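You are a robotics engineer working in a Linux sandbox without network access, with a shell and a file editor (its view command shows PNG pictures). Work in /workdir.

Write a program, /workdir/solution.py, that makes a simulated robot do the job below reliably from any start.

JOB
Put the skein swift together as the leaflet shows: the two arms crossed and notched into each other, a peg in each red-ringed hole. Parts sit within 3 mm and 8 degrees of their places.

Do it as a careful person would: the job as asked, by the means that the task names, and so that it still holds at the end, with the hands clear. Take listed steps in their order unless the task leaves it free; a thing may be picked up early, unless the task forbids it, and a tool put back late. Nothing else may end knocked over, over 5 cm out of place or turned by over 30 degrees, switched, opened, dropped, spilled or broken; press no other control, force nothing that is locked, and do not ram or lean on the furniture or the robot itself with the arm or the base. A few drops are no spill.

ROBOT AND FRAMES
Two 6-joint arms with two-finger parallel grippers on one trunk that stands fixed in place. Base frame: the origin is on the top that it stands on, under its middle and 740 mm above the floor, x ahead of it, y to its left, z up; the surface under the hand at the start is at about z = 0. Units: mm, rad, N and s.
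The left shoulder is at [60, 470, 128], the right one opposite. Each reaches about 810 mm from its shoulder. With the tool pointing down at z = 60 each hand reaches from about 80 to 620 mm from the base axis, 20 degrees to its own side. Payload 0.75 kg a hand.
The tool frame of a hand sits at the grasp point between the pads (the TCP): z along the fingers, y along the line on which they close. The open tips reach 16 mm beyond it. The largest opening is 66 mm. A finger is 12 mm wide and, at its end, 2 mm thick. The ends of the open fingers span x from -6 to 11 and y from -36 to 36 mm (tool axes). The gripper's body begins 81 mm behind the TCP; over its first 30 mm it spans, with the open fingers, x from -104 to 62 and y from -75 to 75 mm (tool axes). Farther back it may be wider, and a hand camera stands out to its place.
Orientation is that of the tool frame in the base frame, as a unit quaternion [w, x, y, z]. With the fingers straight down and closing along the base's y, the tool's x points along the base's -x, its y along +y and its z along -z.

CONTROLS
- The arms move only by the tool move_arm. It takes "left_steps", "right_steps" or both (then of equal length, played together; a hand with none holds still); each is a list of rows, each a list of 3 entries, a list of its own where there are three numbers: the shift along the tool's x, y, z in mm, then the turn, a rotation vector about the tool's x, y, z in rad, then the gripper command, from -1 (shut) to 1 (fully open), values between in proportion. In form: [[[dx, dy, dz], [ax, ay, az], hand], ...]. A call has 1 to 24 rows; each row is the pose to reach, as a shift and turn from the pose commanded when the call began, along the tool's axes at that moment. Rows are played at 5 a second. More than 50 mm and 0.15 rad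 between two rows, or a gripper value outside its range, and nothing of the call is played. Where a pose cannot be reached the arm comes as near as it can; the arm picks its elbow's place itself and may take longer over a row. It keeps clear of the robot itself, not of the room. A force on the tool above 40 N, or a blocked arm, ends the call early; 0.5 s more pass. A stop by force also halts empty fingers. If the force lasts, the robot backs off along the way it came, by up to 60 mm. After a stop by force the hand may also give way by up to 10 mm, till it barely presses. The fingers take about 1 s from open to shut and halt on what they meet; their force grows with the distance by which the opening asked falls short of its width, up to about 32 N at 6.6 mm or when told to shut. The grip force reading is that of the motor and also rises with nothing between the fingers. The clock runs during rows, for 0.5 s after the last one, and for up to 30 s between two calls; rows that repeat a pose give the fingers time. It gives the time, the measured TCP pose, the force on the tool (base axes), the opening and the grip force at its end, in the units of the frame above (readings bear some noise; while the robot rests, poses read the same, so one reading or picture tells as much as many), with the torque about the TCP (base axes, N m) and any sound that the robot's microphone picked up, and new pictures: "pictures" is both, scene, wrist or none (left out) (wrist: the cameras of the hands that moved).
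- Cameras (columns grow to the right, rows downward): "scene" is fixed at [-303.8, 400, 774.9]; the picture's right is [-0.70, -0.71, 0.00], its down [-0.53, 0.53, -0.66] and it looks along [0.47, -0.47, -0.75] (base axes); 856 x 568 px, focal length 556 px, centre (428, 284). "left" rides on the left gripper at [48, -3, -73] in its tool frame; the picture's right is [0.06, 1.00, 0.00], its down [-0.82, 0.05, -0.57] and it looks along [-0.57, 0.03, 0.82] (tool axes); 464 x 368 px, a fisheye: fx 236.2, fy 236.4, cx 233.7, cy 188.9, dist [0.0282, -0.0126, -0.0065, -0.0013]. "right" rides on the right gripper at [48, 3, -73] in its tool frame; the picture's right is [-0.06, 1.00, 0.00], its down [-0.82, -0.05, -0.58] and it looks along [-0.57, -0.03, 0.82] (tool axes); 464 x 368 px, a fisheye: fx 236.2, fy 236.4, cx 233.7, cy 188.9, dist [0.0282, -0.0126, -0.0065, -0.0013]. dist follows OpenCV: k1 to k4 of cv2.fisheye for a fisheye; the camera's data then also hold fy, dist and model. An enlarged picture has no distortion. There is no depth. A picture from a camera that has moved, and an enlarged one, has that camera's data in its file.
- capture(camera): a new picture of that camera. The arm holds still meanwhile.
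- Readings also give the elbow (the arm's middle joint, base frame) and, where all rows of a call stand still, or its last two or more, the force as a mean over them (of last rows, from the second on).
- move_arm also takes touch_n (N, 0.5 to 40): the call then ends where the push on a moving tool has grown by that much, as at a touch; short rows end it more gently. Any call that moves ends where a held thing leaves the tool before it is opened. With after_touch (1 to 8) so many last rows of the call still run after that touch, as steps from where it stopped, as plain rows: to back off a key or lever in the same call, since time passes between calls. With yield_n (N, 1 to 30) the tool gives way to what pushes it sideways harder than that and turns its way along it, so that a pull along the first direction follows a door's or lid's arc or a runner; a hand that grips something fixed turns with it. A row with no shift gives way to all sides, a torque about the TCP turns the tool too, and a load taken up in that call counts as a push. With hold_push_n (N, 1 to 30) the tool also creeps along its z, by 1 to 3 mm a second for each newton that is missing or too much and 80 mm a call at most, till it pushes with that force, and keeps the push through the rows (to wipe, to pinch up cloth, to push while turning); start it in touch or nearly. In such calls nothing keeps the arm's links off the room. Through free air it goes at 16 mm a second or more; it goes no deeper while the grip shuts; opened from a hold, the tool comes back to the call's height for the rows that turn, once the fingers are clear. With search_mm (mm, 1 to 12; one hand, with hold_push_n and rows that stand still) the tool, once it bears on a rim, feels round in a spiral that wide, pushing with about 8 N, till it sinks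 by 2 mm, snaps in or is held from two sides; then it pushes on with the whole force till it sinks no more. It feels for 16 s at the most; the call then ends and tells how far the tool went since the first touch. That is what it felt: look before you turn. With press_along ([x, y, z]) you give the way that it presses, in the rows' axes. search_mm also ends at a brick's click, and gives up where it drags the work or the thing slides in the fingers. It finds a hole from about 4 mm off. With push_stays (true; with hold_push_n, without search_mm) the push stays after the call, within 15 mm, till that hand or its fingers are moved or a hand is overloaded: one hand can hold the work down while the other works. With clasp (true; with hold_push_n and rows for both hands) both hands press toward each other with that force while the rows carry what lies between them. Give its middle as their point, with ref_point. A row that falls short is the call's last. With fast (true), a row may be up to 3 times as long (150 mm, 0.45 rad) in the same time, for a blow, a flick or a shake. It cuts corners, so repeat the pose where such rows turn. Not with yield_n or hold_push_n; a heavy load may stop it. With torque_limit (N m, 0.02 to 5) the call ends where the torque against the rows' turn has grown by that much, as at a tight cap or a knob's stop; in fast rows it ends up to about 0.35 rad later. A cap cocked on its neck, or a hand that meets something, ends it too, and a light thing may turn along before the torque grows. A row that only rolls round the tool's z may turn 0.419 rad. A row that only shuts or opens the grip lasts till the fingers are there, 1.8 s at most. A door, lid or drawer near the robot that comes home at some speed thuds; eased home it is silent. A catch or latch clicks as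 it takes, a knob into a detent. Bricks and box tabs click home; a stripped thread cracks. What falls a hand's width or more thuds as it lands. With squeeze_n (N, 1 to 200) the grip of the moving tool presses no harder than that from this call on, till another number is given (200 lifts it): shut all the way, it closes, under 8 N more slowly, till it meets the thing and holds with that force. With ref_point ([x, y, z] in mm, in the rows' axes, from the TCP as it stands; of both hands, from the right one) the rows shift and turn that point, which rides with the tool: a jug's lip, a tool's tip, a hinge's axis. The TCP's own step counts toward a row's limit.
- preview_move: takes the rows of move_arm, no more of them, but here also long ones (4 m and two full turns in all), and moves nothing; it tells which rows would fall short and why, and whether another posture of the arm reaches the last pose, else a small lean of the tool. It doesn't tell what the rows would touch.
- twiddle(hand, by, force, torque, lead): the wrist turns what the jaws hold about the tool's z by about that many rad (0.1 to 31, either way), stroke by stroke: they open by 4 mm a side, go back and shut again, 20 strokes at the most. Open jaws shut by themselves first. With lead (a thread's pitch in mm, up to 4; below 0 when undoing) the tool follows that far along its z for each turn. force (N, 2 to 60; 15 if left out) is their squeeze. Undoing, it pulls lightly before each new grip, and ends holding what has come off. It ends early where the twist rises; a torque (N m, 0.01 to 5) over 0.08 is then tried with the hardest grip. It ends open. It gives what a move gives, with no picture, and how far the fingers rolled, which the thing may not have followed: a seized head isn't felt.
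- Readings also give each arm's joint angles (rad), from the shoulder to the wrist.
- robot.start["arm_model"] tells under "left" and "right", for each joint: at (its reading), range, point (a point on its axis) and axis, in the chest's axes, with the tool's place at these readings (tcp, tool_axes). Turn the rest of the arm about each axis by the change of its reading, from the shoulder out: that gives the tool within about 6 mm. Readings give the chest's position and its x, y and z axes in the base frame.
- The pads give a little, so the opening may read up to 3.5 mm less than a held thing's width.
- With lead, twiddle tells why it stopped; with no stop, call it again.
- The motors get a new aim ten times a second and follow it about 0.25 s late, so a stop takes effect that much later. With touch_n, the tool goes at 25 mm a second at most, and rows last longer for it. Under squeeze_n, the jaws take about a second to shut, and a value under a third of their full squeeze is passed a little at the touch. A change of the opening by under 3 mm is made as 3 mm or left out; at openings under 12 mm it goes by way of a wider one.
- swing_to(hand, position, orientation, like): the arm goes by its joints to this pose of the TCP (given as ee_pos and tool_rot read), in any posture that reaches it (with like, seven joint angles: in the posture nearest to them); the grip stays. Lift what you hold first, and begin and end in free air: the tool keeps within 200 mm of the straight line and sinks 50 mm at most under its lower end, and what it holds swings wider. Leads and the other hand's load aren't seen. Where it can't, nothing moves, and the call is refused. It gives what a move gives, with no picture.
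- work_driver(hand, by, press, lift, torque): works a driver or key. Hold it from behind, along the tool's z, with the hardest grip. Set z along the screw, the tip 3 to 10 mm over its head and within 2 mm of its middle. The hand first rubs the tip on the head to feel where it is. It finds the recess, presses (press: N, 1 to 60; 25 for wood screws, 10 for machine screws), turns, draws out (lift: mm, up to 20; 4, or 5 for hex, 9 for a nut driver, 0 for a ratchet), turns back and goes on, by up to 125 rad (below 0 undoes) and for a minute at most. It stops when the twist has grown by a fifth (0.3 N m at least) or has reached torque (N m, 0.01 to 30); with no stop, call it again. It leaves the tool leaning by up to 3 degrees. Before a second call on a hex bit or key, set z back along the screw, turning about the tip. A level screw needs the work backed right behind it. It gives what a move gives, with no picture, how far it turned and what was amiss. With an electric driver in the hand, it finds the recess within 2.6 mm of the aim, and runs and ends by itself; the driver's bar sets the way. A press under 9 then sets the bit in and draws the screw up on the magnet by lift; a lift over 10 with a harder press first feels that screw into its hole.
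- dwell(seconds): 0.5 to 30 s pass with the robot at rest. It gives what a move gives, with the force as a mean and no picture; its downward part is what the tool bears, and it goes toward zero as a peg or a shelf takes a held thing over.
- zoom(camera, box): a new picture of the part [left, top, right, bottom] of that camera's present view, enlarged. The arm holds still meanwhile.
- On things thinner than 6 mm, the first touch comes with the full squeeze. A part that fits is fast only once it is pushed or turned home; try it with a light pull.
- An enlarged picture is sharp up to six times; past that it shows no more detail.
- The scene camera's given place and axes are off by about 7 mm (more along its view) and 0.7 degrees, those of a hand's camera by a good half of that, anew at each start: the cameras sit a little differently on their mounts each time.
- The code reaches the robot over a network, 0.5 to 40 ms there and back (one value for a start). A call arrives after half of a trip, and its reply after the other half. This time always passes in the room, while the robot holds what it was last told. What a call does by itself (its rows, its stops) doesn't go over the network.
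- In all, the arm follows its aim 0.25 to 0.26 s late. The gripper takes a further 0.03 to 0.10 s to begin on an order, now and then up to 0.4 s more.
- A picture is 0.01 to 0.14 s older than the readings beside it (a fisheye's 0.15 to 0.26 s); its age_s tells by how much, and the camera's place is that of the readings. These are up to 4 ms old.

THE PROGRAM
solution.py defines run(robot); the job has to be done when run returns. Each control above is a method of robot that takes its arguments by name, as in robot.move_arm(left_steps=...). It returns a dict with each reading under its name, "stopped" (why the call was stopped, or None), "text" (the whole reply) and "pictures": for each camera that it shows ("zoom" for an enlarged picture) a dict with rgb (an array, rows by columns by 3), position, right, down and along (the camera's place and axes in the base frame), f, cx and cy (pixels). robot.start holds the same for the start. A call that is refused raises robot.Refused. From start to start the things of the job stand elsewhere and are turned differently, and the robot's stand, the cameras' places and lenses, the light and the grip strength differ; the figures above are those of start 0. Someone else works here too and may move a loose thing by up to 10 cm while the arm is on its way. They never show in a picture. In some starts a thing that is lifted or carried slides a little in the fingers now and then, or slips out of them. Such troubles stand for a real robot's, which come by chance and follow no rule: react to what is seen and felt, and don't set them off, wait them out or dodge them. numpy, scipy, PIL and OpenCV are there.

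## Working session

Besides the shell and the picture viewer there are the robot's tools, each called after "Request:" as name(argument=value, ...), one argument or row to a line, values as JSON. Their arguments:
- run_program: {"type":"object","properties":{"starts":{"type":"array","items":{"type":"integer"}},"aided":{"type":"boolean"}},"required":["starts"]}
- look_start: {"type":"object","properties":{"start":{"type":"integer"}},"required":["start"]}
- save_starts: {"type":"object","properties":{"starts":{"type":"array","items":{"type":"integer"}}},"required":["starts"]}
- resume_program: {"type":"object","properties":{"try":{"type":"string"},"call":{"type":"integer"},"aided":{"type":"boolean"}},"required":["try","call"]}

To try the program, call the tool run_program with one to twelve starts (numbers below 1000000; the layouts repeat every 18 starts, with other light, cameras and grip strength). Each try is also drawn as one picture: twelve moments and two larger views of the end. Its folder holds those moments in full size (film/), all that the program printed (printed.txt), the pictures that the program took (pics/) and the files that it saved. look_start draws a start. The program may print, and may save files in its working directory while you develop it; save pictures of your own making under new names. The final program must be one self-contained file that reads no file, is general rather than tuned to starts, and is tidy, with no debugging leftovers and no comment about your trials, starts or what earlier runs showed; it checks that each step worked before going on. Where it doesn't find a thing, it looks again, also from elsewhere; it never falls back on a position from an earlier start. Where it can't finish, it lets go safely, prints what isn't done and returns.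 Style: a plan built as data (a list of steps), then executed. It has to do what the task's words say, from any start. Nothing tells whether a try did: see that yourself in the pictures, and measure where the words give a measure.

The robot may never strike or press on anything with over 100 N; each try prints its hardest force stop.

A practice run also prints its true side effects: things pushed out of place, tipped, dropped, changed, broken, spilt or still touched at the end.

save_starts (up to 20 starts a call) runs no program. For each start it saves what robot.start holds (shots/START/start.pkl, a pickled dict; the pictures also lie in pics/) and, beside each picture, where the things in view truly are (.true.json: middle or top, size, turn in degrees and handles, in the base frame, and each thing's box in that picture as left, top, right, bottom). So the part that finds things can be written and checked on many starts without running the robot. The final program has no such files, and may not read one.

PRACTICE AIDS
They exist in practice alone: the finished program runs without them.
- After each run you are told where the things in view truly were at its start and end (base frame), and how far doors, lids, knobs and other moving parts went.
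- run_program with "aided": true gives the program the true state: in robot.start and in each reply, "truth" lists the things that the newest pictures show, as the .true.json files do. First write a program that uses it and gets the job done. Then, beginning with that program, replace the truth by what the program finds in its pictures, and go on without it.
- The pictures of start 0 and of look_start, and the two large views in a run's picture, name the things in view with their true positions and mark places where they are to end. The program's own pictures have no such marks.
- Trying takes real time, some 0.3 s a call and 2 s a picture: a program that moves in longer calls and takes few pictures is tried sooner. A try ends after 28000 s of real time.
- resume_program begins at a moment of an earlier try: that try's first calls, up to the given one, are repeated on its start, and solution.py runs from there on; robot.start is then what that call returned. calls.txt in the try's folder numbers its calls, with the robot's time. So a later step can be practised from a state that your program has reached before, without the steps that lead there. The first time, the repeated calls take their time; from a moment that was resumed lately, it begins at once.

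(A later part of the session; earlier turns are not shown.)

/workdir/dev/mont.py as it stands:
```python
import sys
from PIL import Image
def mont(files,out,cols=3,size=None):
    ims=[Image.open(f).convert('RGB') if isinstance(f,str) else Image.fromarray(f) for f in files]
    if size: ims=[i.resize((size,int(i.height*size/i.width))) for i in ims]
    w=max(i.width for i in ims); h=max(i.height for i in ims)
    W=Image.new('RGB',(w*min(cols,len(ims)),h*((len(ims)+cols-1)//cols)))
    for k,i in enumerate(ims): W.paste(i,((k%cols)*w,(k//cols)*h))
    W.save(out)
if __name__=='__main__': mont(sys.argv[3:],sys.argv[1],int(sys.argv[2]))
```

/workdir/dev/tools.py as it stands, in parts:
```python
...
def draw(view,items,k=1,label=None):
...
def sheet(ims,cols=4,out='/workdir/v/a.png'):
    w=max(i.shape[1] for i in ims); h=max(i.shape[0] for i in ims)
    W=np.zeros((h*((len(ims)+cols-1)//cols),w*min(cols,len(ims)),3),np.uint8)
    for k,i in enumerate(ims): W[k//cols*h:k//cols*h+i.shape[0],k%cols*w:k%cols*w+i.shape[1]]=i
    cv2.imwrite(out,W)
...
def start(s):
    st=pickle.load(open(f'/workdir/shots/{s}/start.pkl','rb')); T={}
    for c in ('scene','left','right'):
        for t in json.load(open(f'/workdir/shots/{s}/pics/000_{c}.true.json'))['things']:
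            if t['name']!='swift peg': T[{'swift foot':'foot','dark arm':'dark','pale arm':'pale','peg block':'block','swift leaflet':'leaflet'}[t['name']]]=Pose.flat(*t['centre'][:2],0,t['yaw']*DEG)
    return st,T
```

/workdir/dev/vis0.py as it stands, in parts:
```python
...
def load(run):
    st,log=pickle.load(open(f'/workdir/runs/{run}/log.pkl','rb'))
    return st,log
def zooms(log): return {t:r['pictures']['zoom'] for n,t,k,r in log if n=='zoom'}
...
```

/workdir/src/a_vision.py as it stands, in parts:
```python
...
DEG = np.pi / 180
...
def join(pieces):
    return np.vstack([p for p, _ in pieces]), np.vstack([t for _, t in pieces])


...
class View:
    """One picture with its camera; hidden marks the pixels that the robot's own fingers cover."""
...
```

View /workdir/start0/pics/000_scene.png

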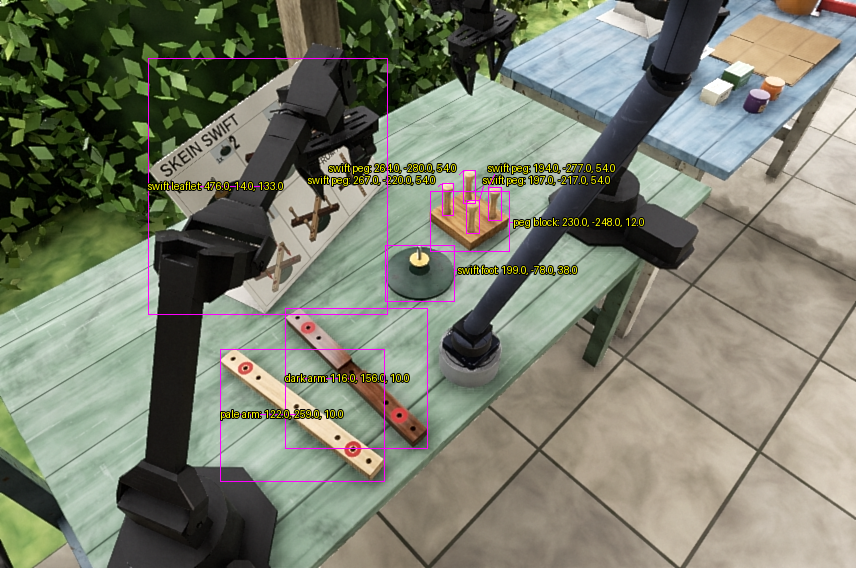

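```bash
cd /workdir && for f in m5 m8 m9 m10 e4 vis0; do echo "#### $f"; cat dev/$f.py; done
```

```text
#### m5
from tools import *
import a_vision as A
from scipy.sparse import lil_matrix
FITS=pickle.load(open('fits.pkl','rb'))
ZZ={s:{k:v for k,v in zooms(load(f'008_start{s}')[1]).items()} for s in (0,7,11)}
def prof_param(shape,P):
    rz=np.c_[np.hypot(P[:,0],P[:,1]),P[:,2]]; V=np.c_[shape.r,shape.z]; d=np.diff(V,axis=0)
    t=np.clip(((rz[:,None]-V[:-1])*d).sum(2)/(d*d).sum(1),0,1); e=np.linalg.norm(V[:-1]+t[...,None]*d-rz[:,None],axis=2); i=e.argmin(1)
    return i,t[np.arange(len(P)),i],P[:,:2]/rz[:,:1]
def calib(shape,items,make,x0,sig,its=3):
    # items: [views, pose, others]
    x=np.array(x0,float)
    for it in range(its):
        sh=make(x); obs=[]
        for k,(vs,pose,oth) in enumerate(items):
            for v in vs:
                P,px,n=contour(v,sh,pose,oth,3.0); o,s=v.edge_offsets(px,n,4 if it==0 else 2.5); g=s>2.0
                obs.append((k,v,prof_param(sh,P[g]),px[g]+n[g]*o[g,None],n[g]))
        def res(y):
            s2=make(y[:len(x)]); out=[]
            for k,v,(i,t,rad),tg,n in obs:
                d=y[len(x)+6*k:len(x)+6*k+6]; p=items[k][1]; q=Pose(turn(d[:3])@p.R,p.t+d[3:])
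                P=np.c_[rad*(s2.r[i]*(1-t)+s2.r[i+1]*t)[:,None],s2.z[i]*(1-t)+s2.z[i+1]*t]
                out.append(((v.project(q(P))-tg)*n).sum(1))
            return np.concatenate(out+[(y[:len(x)]-x0)/sig,y[len(x):]*0.05])
        r=least_squares(res,np.r_[x,np.zeros(6*len(items))],loss='cauchy',f_scale=0.4,max_nfev=12,x_scale='jac')
        x=r.x[:len(x)]
        for k in range(len(items)):
            d=r.x[len(x)+6*k:len(x)+6*k+6]; p=items[k][1]; items[k][1]=Pose(turn(d[:3])@p.R,p.t+d[3:])
        print(it,np.median(np.abs(r.fun)),x)
    return x
if sys.argv[1]=='foot':
    items=[]
    for (s,tags),(n,p) in FITS.items():
        if n=='swift foot' and tags[0][-1] in '0124':
            vs=[View(ZZ[s][t]) for t in tags]; items.append([vs,p,()])
    Z=zooms(load('006_start0')[1]); vs=[View(Z['foot']),View(Z['foot2'])]; items.append([vs,match(vs,FOOT,Pose.flat(212,-74,0),10).pose,()])
    def make(x): return Turned([(x[0],0,0),(x[0],x[1],0),(x[2],x[3],0),(x[4],x[5],1),(x[6],x[7],0),(x[8],x[9],0),(x[8],x[10],0),(x[11],x[10]+.01,0),(x[11],x[12],1),(x[13],x[12]+.01,1),(x[13],x[14],0),(x[15],x[16],0)])
    x0=np.array([65.9,5,63,7,20,16,13,29,18,38,40,17,42,4,74.5,2.8,76]); sig=np.ones(17); sig[0]=.001
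    calib(FOOT,items,make,x0,sig,4)
else:
    items=[]
    for (s,tags),(n,p) in FITS.items():
        if n=='peg block' and tags[0][-1] in '12':
            v=View(ZZ[s][tags[0]]); darkmask(v); pegs=[p@Pose.flat(x,y,11) for x,y in BLOCK_HOLES]
            for q in pegs:
                oth=[(BLOCK,p)]+[(PEG,o) for o in pegs if o is not q]
                f=refine([v],PEG,q,(14,10,6,3,2),oth)
                if f.support>.6: items.append([[v],f.pose,oth])
    items=items[::2]
    Z={k:View(v) for k,v in zooms(load('006_start0')[1]).items()}
    for tags,t in ((['held_l','held_l2'],[273,-34,110]),(['held'],[192.5,-227,131])):
        vs=[Z[k] for k in tags]
        if len(tags)==1: darkmask(vs[0])
        items.append([vs,refine(vs,PEG,Pose(turn([0.01,0.03,0]),t),(10,6,3,2)).pose,()])
    def make(x): return Turned([(x[0],0,0),(x[1],x[2],0),(x[1],x[3],0),(x[4],x[3]+.01,1),(x[4],x[5],0),(x[6],x[7],0),(x[8],x[9],0),(x[10],x[11],0),(x[12],x[13],0),(x[14],x[15],0),(x[16],85,0)])
    x0=np.array([2.8,4,1.8,13,8.95,19,7,27,6.95,63,10.9,73.4,10.8,80.8,6,84.6,1]); sig=np.ones(17)
    calib(PEG,items,make,x0,sig,4)
#### m8
from tools import *
def toolpose(r,h):
    q=r[h+'_tool_rot']; return Pose(Rotation.from_quat([q[1],q[2],q[3],q[0]]).as_matrix(),r[h+'_ee_pos'])
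sets=[]
for s in range(18):
    st=pickle.load(open(f'/workdir/shots/{s}/start.pkl','rb'))
    for h in ('left','right'):
        v=View(st['pictures'][h]); v.pose=toolpose(st,h).inv()@v.pose; sets.append([(v,66.)])
        if s in (0,7,11) and h=='right':
            for t,p in zooms(load(f'008_start{s}')[1]).items():
                if t.startswith('grip') or t=='open_right':
                    z=View(p); z.pose=v.pose; sets[-1].append((z,66. if t[0]=='o' else 33*(float(t[4:])+1)))
print(sets[0][0][0].pose.t,sets[1][0][0].pose.t)
def poly(x): return np.array([[x[0],x[1],-28],[11,x[2],16],[11,x[4],16],[x[5],x[6],x[7]],[x[8],x[9],-15]])
def pts(x,w):
    V=poly(x); out=[];T=[]
    for side in (1,-1):
        for i,n in ((0,25),(2,8),(3,25)):
            a,b=[(V[k]+[0,w/2,0])*[1,side,1] for k in (i,i+1)]; t=np.linspace(.08,.92,n)[:,None]; out.append(a+t*(b-a)); T.append(np.tile(unit(b-a),(n,1)))
    return np.vstack(out),np.vstack(T)
x=np.array([20.2,20,0.7,16,0,-0.5,0,17,-10.2,2.8]); x0=x.copy(); D=np.zeros((len(sets),6))
for k,S in enumerate(sets):
    v,w=S[0]; P,T=pts(x,w); px=v.project(P); n=unit(v.project(P+.2*T)-px)[:,::-1]*[1,-1]; M=edge_map(v,1); lane=np.round(np.arctan2(n[:,1],n[:,0])*8/np.pi).astype(int)%8
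    G=np.array(list(itertools.product(*[np.arange(-9,9.1,.75)]*3))); at=np.clip(np.round(v.project(P+G[:,None])),-1,v.size).astype(int)+1
    m=M[lane,at[...,1],at[...,0]].mean(1); D[k,3:]=G[m.argmax()]
print(D[:,3:].T)
for reach in (4,3,3,2,2,2):
    obs=[]
    for k,S in enumerate(sets):
        q=Pose(turn(D[k,:3]),D[k,3:])
        for v,w in S:
            P,T=pts(x,w); px=v.project(q(P)); n=unit(v.project(q(P+.2*T))-px)[:,::-1]*[1,-1]
            o,s=v.edge_offsets(px,n,reach*v.focal[0]/236); g=(s>3)&v.shows(px); obs.append((k,v,w,g,px+n*o[:,None],n))
    def res(y):
        out=[]; cache={}
        for k,v,w,g,tg,n in obs:
            if w not in cache: cache[w]=pts(y[:10],w)[0]
            d=y[10+6*k:16+6*k]; out.append((((v.project(Pose(turn(d[:3]),d[3:])(cache[w]))-tg)*n).sum(1))[g])
        d=y[10:].reshape(-1,6)
        return np.concatenate(out+[(y[:10]-x0)*.3,(d/([.007]*3+[4]*3)).ravel()*1.5])
    r=least_squares(res,np.r_[x,D.ravel()],loss='soft_l1',f_scale=1.,max_nfev=8,x_scale='jac'); x=r.x[:10]; D=r.x[10:].reshape(-1,6)
    print(reach,np.median(abs(r.fun)),x)
print(poly(x)); print(D[:,3:].mean(0),D[:,3:].std(0),np.degrees(D[:,:3]).mean(0),np.degrees(D[:,:3]).std(0)); print(abs(D[:,3:]).max(0))

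print(D[:,3:].T)#### m9
from tools import *
exec(open('kin.py').read())
FITS=pickle.load(open('fits.pkl','rb'))
def toolpose(r,h):
    q=r[h+'_tool_rot']; return Pose(Rotation.from_quat([q[1],q[2],q[3],q[0]]).as_matrix(),r[h+'_ee_pos'])
for s in (0,7,11):
    st,log=load(f'008_start{s}'); Z=zooms(log); T={t['name']:t for t in st['truth']}
    for h in ('right','left'):
        M=toolpose(st,h).inv()@View(st['pictures'][h]).pose; obs=[]
        for (s2,tags),(n,p) in FITS.items():
            if s2!=s or ('arm' in n)!=(h=='left'): continue
            cam=View(Z[tags[0]]).pose; tool=cam@M.inv(); obs.append((n,tags[0],ik(h,tool.t,tool.R),cam.inv()@p))
        def res(x,show=False):
            out=[]
            for n,tag,q,rel in obs:
                p,R=fk(h,q+x[:6]); w=Pose(R,p)@Pose(turn(x[6:9]),x[9:12])@M@rel
                t=Pose.flat(*T[n]['centre'][:2],0,T[n]['yaw']*DEG); e=np.degrees(rotvec_of(w.R@t.R.T))
                if 'foot' in n: e=np.degrees(rotvec_of(swing(UP,w.axis)))
                if show: print('    ',tag,w.t-t.t,e)
                out+=list(w.t-t.t)+list(e*(2 if 'foot' in n else 1))
            return np.r_[out,x[:6]/.05,x[6:9]/.007,x[9:12]/3]
        r=least_squares(res,np.zeros(12),loss='soft_l1'); print(s,h,np.degrees(r.x[:6]),r.x[9:]); 
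        if s!=11: res(r.x,True)
#### m10
from tools import *
ims=[]
for s,box in ((1,(380,60,720,380)),(8,(260,90,460,320)),(9,(390,0,780,360)),(11,(140,60,420,340))):
    st,T=start(s); v=View(st['pictures']['scene']); L=T['leaflet']; k=460/(box[2]-box[0])
    im=cv2.resize(v.rgb[box[1]:box[3],box[0]:box[2]],None,fx=k,fy=k,interpolation=cv2.INTER_CUBIC)[...,::-1].copy()
    for P,c in (([-210,-96,0],(0,0,255)),([210,-96,0],(0,0,255)),([-210,96,0],(255,0,0)),([210,96,0],(255,0,0)),([-210,0,265],(0,255,255)),([210,0,265],(0,255,255)),([-210,50,265],(255,0,255)),([210,50,265],(255,0,255))):
        u=(v.project(L(P))-box[:2])*k; cv2.circle(im,tuple(int(a) for a in u),3,c,-1)
    ims.append(im)
sheet(ims)
S={}
for s in range(18):
    st,T=start(s); v=View(st['pictures']['scene'])
    def col(n,name,p,P):
        px=v.project(p(P)); g=v.shows(px); S.setdefault(name,[]).append(np.median(v.sample(v.lab,px[g]),axis=0))
    for n,sh in (('dark',ARMS['dark']),('pale',ARMS['pale']),('foot',FOOT),('block',BLOCK)):
        f=match([v],sh,T[n],35,give=(1,1,3)); p=f.pose
        if f.support<.5: print(s,n,'sup',round(f.support,2)); continue
        if n in ARMS:
            col(n,n+'top+',p,[[x,0,20] for x in (30,45,60,70)]);col(n,n+'top-',p,[[-x,0,20] for x in (30,45,60,70)])
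            col(n,'ring',p,circle_points((115,0,20),9,3)[0]); col(n,'table',p,[[x,y,0] for x in (-100,0,100) for y in (-45,45)])
        if n=='foot': col(n,'brass',p,circle_points((0,0,42),11,3)[0]); col(n,'disc',p,circle_points((0,0,12),48,9)[0])
        if n=='block': col(n,'block',p,[[x,y,24] for x in (-45,0,45) for y in (-50,0,50)]); col(n,'knob',p,[[x,y,90] for x,y in BLOCK_HOLES])
    if 'leaflet' in T: col(0,'paper',T['leaflet'],[[x,-96+z*.45,z] for x in range(-180,181,30) for z in range(30,250,20)])
for k,a in S.items(): print(k,np.percentile(a,[0,15,50,85,100],axis=0).T.round().astype(int).tolist())
#### e4
def run(robot):
    b=H(robot); rng=np.random.default_rng(1)
    mount={}
    for h in ('left','right'):
        c=robot.start['pictures'][h]; p,R=b.pose(h)
        mount[h]=(R.T@(c['position']-p),R.T@np.array([c['right'],c['down'],c['along']]).T)
    def zoom(h,P,size,tag):
        p,R=b.pose(h); C=p+R@mount[h][0]; A=R@mount[h][1]
        x,y,z=(np.array(P)-C)@A; r=np.hypot(x,y); th=np.arctan2(r,z); u,v=233.7+236*th*x/r,188.9+236*th*y/r; w=np.arctan(size/2/np.linalg.norm([x,y,z]))*236
        try: b.call('zoom',tag,camera=h,box=[int(max(0,u-w)),int(max(0,v-w)),int(min(464,u+w)),int(min(368,v+w))])
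        except Exception as e: print(tag,e)
    T={t['name']:t for t in b.truth}; foot=np.array(T['swift foot']['centre']); blk=np.array(T['peg block']['centre'])
    b.goto('left',[200,300,200],toolR(0))
    h='right'; b.call('zoom','open_right',camera='right',box=[110,100,356,290]); b.call('zoom','open_left',camera='left',box=[110,100,356,290])
    a=az(h,foot); u=np.array([np.cos(a),np.sin(a),0])
    for i,(back,z,lean,dy) in enumerate([(60,170,10,0),(50,130,25,0),(70,110,40,0),(40,125,10,.5),(0,125,0,-.5),(40,125,25,0)]):
        t=np.r_[foot[:2],z]-back*u; 
        if i==0: b.goto(h,t+[0,0,40],toolR(a+dy,np.radians(lean)))
        b.goto(h,t,toolR(a+dy,np.radians(lean))); zoom(h,foot-[0,0,15],180,f'foot{i}'); zoom(h,foot+[0,0,15],70,f'footz{i}')
    for i in range(14):
        b.rel(h,rng.normal(size=3)*[4,4,5]*(1 if i<10 else 3)); zoom(h,foot-[0,0,15],180,f'walk{i}')
    a=az(h,blk); u=np.array([np.cos(a),np.sin(a),0])
    for i,(back,z,lean,dy) in enumerate([(40,190,10,0),(50,140,25,0),(80,135,45,0)]):
        t=np.r_[blk[:2],z]-back*u
        b.goto(h,t+[0,0,30],toolR(a+dy,np.radians(lean))); b.goto(h,t,toolR(a+dy,np.radians(lean))); zoom(h,blk+[0,0,30],190,f'blk{i}')
    for g in (0.3,0,-0.4,-1):
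        b.rel(h,[0,0,0],g=g); b.call('zoom',f'grip{g}',camera=h,box=[110,100,356,290]); print(g,b.last['right_width'])
    b.goto(h,[300,-400,220],toolR(0))
    h='left'
    for n in ('dark','pale'):
        c=np.array(T[n+' arm']['centre']); yaw=np.radians(T[n+' arm']['yaw']); u=np.array([np.cos(yaw),np.sin(yaw),0])
        for i,(s,z,lean,dy) in enumerate([(0,130,0,0),(0,60,0,-0.6),(100,60,20,-0.7)]):
            b.goto(h,c+s*u+[0,0,z],toolR(yaw+dy,np.radians(lean))); zoom(h,c+s*u,450,f'{n}{i}'); zoom(h,c+s*u*1.15+[0,0,10],110,f'{n}z{i}')
    b.save()
#### vis0
import numpy as np, cv2, pickle
from scipy.spatial.transform import Rotation as Rot
from scipy.optimize import least_squares
np.set_printoptions(precision=2,suppress=True,linewidth=150)
def load(run):
    st,log=pickle.load(open(f'/workdir/runs/{run}/log.pkl','rb'))
    return st,log
def zooms(log): return {t:r['pictures']['zoom'] for n,t,k,r in log if n=='zoom'}
def ray(p,uv):
    uv=np.atleast_2d(uv)+0.5
    d=((uv[:,0]-p['cx'])/p['f'])[:,None]*p['right']+((uv[:,1]-p['cy'])/p['f'])[:,None]*p['down']+p['along']
    return d/np.linalg.norm(d,axis=1)[:,None]
def big(p,k=3,box=None,out='/workdir/v/a.png',grid=20):
    im=p['rgb']; x0,y0,x1,y1=box or (0,0,im.shape[1],im.shape[0])
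    im=cv2.resize(im[y0:y1,x0:x1],None,fx=k,fy=k,interpolation=cv2.INTER_CUBIC)[...,::-1].copy()
    for x in range(-(-x0//grid)*grid,x1,grid):
        cv2.line(im,(int((x-x0+.5)*k),0),(int((x-x0+.5)*k),8),(0,0,255)); cv2.putText(im,str(x),(int((x-x0)*k)-10,20),0,0.35,(0,0,255))
    for y in range(-(-y0//grid)*grid,y1,grid):
        cv2.line(im,(0,int((y-y0+.5)*k)),(8,int((y-y0+.5)*k)),(0,0,255)); cv2.putText(im,str(y),(10,int((y-y0)*k)+4),0,0.35,(0,0,255))
    if out: cv2.imwrite(out,im)
    return im
```

```bash
cd /workdir && python3 - <<'E'
import sys; sys.path[:0]=['dev']
from tools import *
for s in range(18):
    st,T=start(s)
    print(s,' '.join(f"{k}({T[k].t[0]:.0f},{T[k].t[1]:.0f},{T[k].yaw/DEG:.0f})" if k in T else f"{k}?" for k in ('foot','dark','pale','block','leaflet')),'L',np.round(st['left_ee_pos']),'R',np.round(st['right_ee_pos']),'cam',np.round(st['pictures']['scene']['position']))
st,T=start(0)
print(st.keys()); print(st['text'][:1500]); print(st['arm_model']['right'])
E
```

```text
0 foot(199,-78,-97) dark(116,156,0) pale(122,259,9) block(230,-248,-93) leaflet(476,14,-72) L [288.  19. 223.] R [ 308. -344.  250.] cam [-304.  400.  775.]
1 foot(182,-50,-104) dark(175,104,-6) pale(196,242,-20) block(256,-327,-60) leaflet(494,29,-97) L [287.  18. 224.] R [ 305. -377.  246.] cam [-370. -536.  615.]
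2 foot(77,156,90) dark(122,-100,-171) pale(53,-248,166) block(190,341,112) leaflet? L [331. 356. 322.] R [ 395. -472.  203.] cam [ 782. -686.  476.]
3 foot(182,-39,-77) dark(251,135,-23) pale(145,289,-12) block(115,-271,-62) leaflet(465,-185,-95) L [396. 469. 245.] R [ 315. -274.  249.] cam [-1177. -1241.  1300.]
4 foot(182,-70,-53) dark(129,178,12) pale(147,309,13) block(197,-272,-72) leaflet(527,-58,-89) L [286.  36. 272.] R [ 433. -339.  225.] cam [-168. -534.  804.]
5 foot(166,-55,-107) dark(257,132,-4) pale(202,267,-11) block(65,-244,-119) leaflet(412,-163,-103) L [288.   6. 224.] R [ 367. -451.  323.] cam [-196.  513.  823.]
6 foot(161,65,53) dark(85,-197,-180) pale(83,-306,-170) block(156,295,114) leaflet? L [338. 451. 322.] R [ 395. -470.  203.] cam [ 510. -587.  874.]
7 foot(166,1,-76) dark(250,260,-6) pale(256,345,-3) block(219,-188,-68) leaflet(461,-48,-80) L [311. 168. 269.] R [ 266. -111.  284.] cam [-521.  691.  928.]
8 foot(136,-85,-100) dark(148,203,-1) pale(150,275,7) block(97,-272,-96) leaflet(403,-84,-70) L [396. 470. 284.] R [ 309. -415.  288.] cam [-894.  618. 1414.]
9 foot(171,12,-82) dark(145,240,9) pale(183,352,6) block(219,-303,-92) leaflet(456,-4,-96) L [345.  69. 224.] R [ 340. -242.  225.] cam [-222. -434.  830.]
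10 foot(155,-14,-104) dark(135,230,15) pale(198,328,4) block(25,-176,-101) leaflet(424,3,-94) L [338.  98. 224.] R [ 342. -238.  225.] cam [-383. -465.  670.]
11 foot(188,-63,-56) dark(107,163,1) pale(115,306,-10) block(206,-251,-77) leaflet(477,-64,-95) L [350.  45. 223.] R [ 316. -274.  281.] cam [-48. 583. 805.]
12 foot(171,-47,-64) dark(155,156,19) pale(161,309,-3) block(178,-251,-97) leaflet(447,-155,-85) L [351.  40. 223.] R [ 380. -400.  272.] cam [-312.  546. 1179.]
13 foot(413,12,65) dark(320,-216,177) pale(381,-354,161) block(438,195,94) leaflet(184,86,91) L [324. 141. 225.] R [ 319. -149.  224.] cam [809. 380. 779.]
14 foot(184,53,-93) dark(246,255,-4) pale(126,329,4) block(189,-265,-73) leaflet(434,-76,-87) L [279.  74. 272.] R [ 355. -218.  225.] cam [-116. -459.  855.]
15 foot(165,-53,-126) dark(200,180,1) pale(261,265,-13) block(254,-358,-90) leaflet(512,-157,-94) L [395. 471. 202.] R [ 306. -286.  322.] cam [-287.  710.  644.]
16 foot(186,-46,61) dark(87,-194,179) pale(74,-308,-165) block(178,248,73) leaflet? L [308. 175. 292.] R [ 336. -104.  224.] cam [ 294. -622.  804.]
17 foot(434,39,114) dark(441,-215,-162) pale(424,-327,-174) block(394,231,97) leaflet(185,91,83) L [397. 259. 224.] R [ 336. -104.  224.] cam [ 891. -630.  589.]
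dict_keys(['stopped', 'text', 'time', 'left_ee_pos', 'left_tool_rot', 'left_ft_force', 'left_ft_torque', 'left_width', 'left_grip_force', 'left_joint angles', 'left_elbow', 'right_ee_pos', 'right_tool_rot', 'right_ft_force', 'right_ft_torque', 'right_width', 'right_grip_force', 'right_joint angles', 'right_elbow', 'chest position', 'chest axes', 'pictures', 'arm_model'])
time: 0.0
left_ee_pos: [287.5, 19.0, 223.1]
left_tool_rot: [-0.004, 0.003, 1.0, 0.009]
left_ft_force: [0.0, -0.3, 0.3]
left_ft_torque: [-0.02, 0.01, 0.06]
left_width: 66.0
left_grip_force: 0.1
left_joint angles: [1.103, 0.611, 0.0, 0.679, 0.002, 1.871, 1.098]
left_elbow: [159.0, 273.1, 339.9]
right_ee_pos: [308.2, -344.4, 250.5]
right_tool_rot: [-0.006, -0.002, 1.0, -0.004]
right_ft_force: [2.1, 0.4, 0.1]
right_ft_torque: [0.0, 0.03, -0.03]
right_width: 66.0
right_grip_force: 0.0
right_joint angles: [0.468, -0.258, 0.0, 1.772, 0.0, 1.641, 0.464]
right_elbow: [42.9, -478.0, 433.0]
chest position: [0.1, -0.1, 127.9]
chest axes: [[1.0, 0.0004, 0.0], [-0.0004, 1.0, 0.0], [0.0, 0.0, 1.0]]
{'at': [0.46827, -0.25744, 0.0, 1.77203, -0.00017, 1.64148, 0.46496], 'range': [[-3.05433, 3.05433], [-1.81514, 1.22173], [0.0, 0.0], [0.03491, 3.10669], [-3.05433, 3.05433], [-1.8326, 2.19911], [-3.05433, 3.05433]], 'point': [[60.0, -470.0, -48.0], [60.0, -470.0, 0.0], [60.0, -470.0, 0.0], [43.2, -478.5, 305.3], [221.4, -388.4, 316.6], [310.5, -343.3, 322.2], [309.2, -344.0, 217.5]], 'axis': [[0.0, 0.0, 1.0], [-0.4513, 0.8924, 0.0], [0.0, 0.0, 0.0], [-0.4513, 0.8924, 0.0], [0.891, 0.4506, 0.0563], [-0.4513, 0.8924, -0.0002], [-0.0127, -0.0066, -0.9999]], 'slides': [False, False, False, False, False, False, False], 'tcp': [308.0, -344.6, 122.5], 'tool_axes': [[-0.9999, -0.0024, 0.0119], [-0.0025, 1.0, -0.0066], [-0.0119, -0.0066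, -0.9999]]}
```

```bash
cd /workdir && python3 - <<'E'
import sys; sys.path[:0]=['dev']
from tools import *
Z=zooms(load('006_start0')[1]); print(list(Z))
ims=[cv2.resize(draw(View(p),[],1,k),(380,380)) for k,p in Z.items()]
sheet(ims,5)
E
python3 dev/mont.py v/b.png 2 shots/2/pics/000_scene.png shots/13/pics/000_scene.png shots/16/pics/000_scene.png shots/3/pics/000_scene.png
```

```text
['above', 'at', 'shut', 'shut_s', 'held', 'held_s', 'held_l', 'held_l2', 'foot', 'foot2', 'bar_above', 'bar_at', 'bar_s', 'bar_held', 'bar_over', 'bar_over_s']
```

View /workdir/v/a.png

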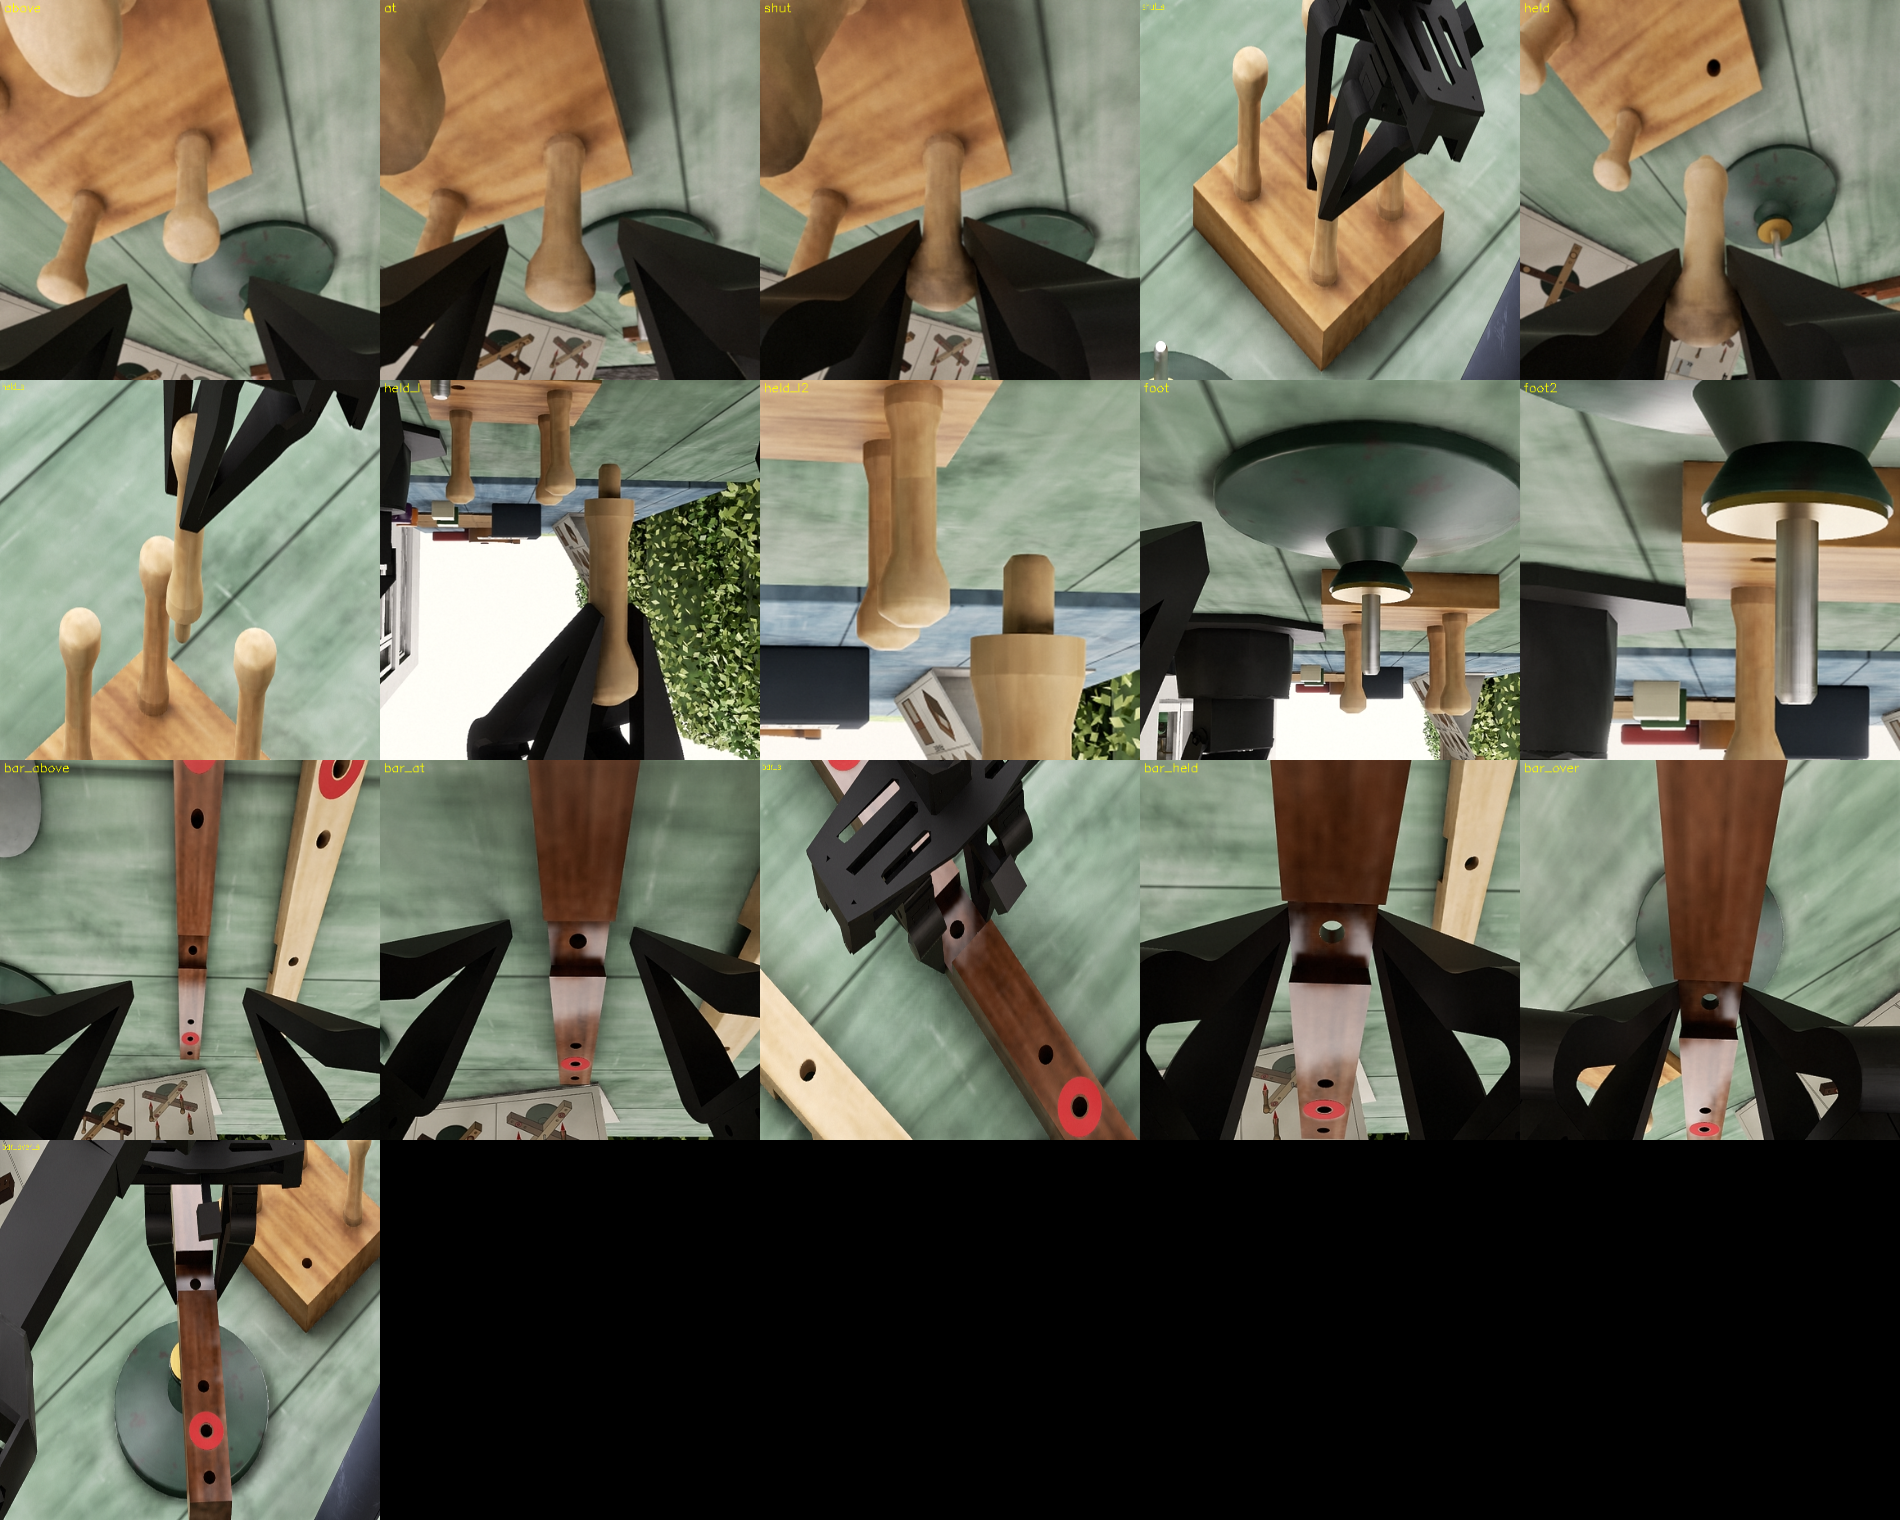

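View /workdir/v/b.png

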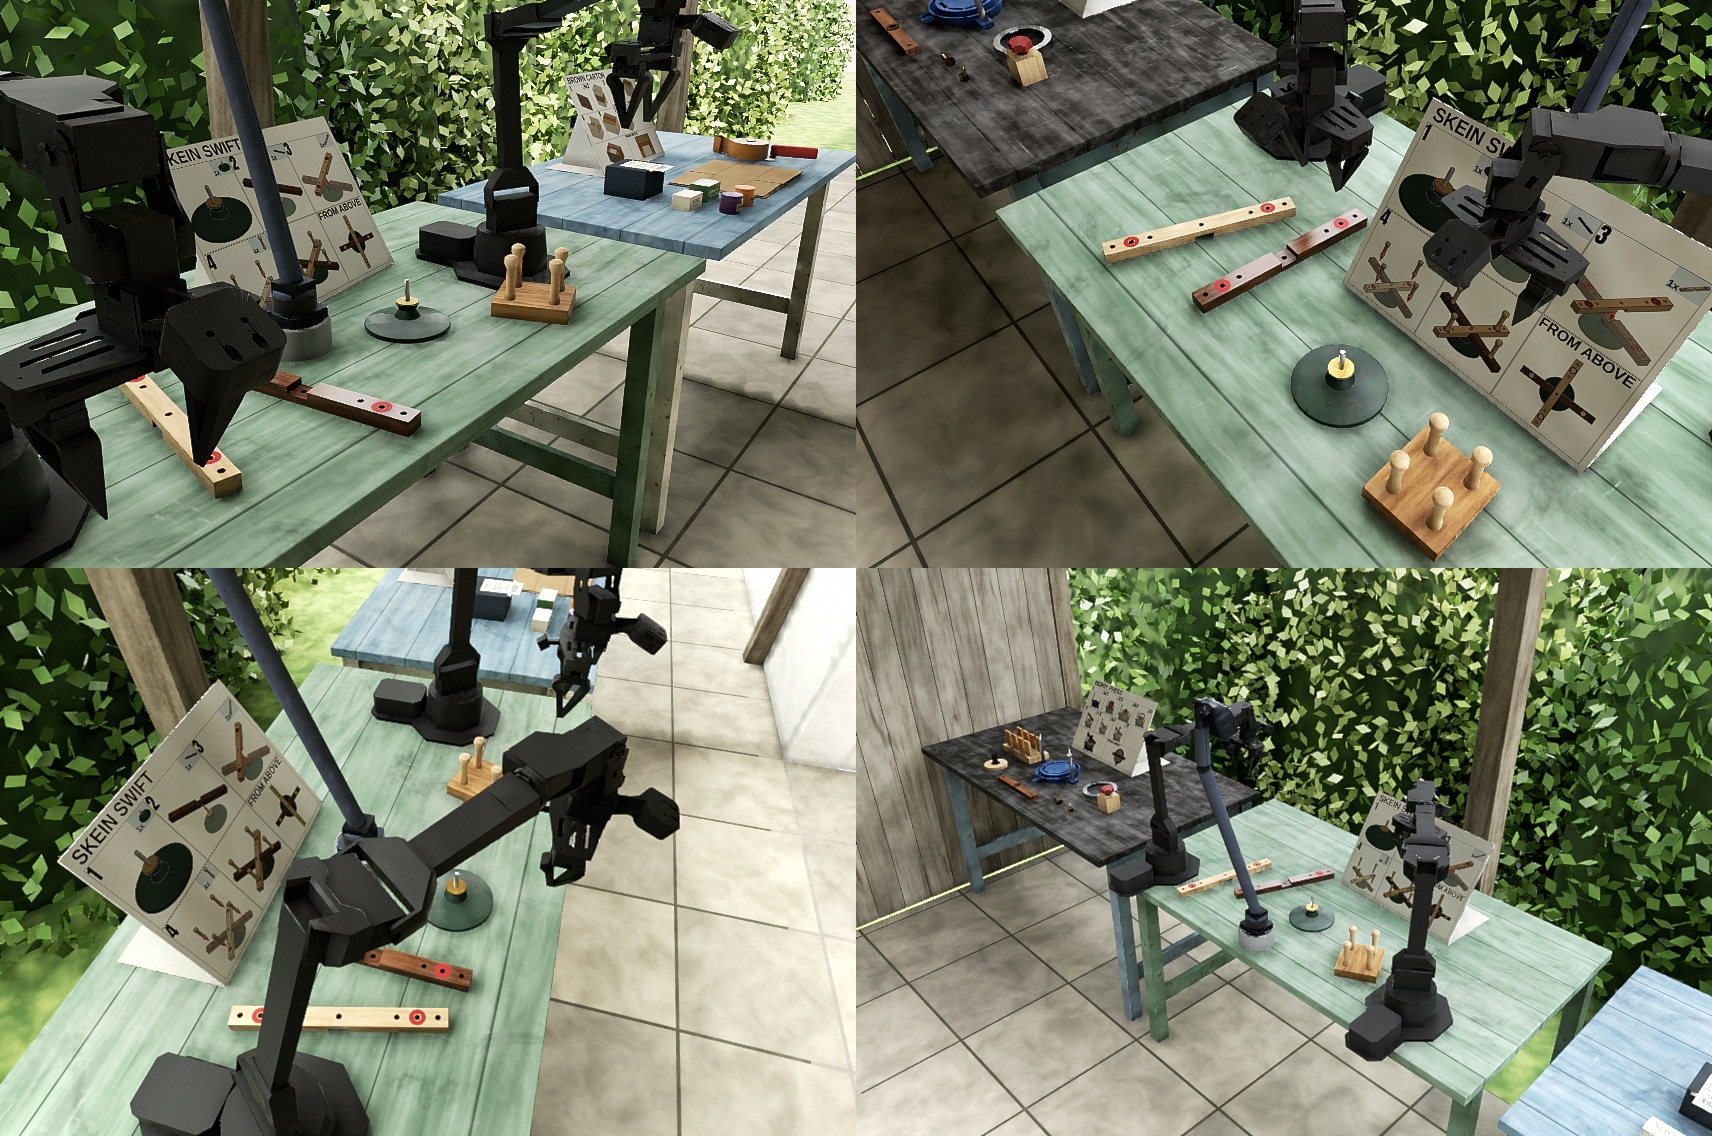

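```bash
cd /workdir && python3 - <<'E'
import sys; sys.path[:0]=['dev']
from tools import *
for s in (0,2,5,13,17):
    st,T=start(s); print(st['chest position'],st['chest axes'])
p=st['pictures']['left']; print({k:(v.tolist() if hasattr(v,'tolist') else v) for k,v in p.items() if k!='rgb'})
st,log=load('008_start0'); Z=zooms(log); p=Z['dark0']; print({k:(v.tolist() if hasattr(v,'tolist') else v) for k,v in p.items() if k!='rgb'})
ims=[draw(View(Z[k]),[],1,k) for k in ('dark0','grip0.3','grip-0.4','open_right')]+[draw(View(st['pictures']['left']),[],1,'fish')]
Z=zooms(load('006_start0')[1]); ims+=[draw(View(Z[k]),[],1,k) for k in ('bar_over',)]
ims=[np.clip(255*(i/255.)**.55,0,255).astype(np.uint8) for i in ims]
sheet(ims,3)
E
```

```text
[0.1, -0.1, 127.9] [[1.0, 0.0004, 0.0], [-0.0004, 1.0, 0.0], [0.0, 0.0, 1.0]]
[-0.1, -0.1, 128.1] [[1.0, 0.0, 0.0], [0.0, 1.0, 0.0], [0.0, 0.0, 1.0]]
[-0.1, -0.2, 127.9] [[1.0, 0.0004, 0.0], [-0.0004, 1.0, 0.0], [0.0, 0.0, 1.0]]
[-0.1, -0.0, 128.1] [[1.0, -0.0002, 0.0], [0.0002, 1.0, 0.0], [0.0, 0.0, 1.0]]
[0.1, -0.1, 128.0] [[1.0, -0.0002, 0.0], [0.0002, 1.0, 0.0], [0.0, 0.0, 1.0]]
{'position': [350.6, 256.3, 298.8], 'right': [-0.0573, 0.9983, 0.01], 'down': [0.8237, 0.0415, 0.5656], 'along': [0.5642, 0.0407, -0.8246], 'f': 236.2, 'cx': 233.7, 'cy': 188.9, 'fy': 236.4, 'dist': [0.0282, -0.0126, -0.0065, -0.0013], 'model': 'fisheye', 'age_s': 0.176}
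{'position': [69.1, 158.1, 211.3], 'right': [-0.0641, 0.9978, 0.0144], 'down': [0.8155, 0.0441, 0.577], 'along': [0.5752, 0.0487, -0.8166], 'f': 108.2, 'cx': 231.8, 'cy': 231.8, 'age_s': 0.173}
```

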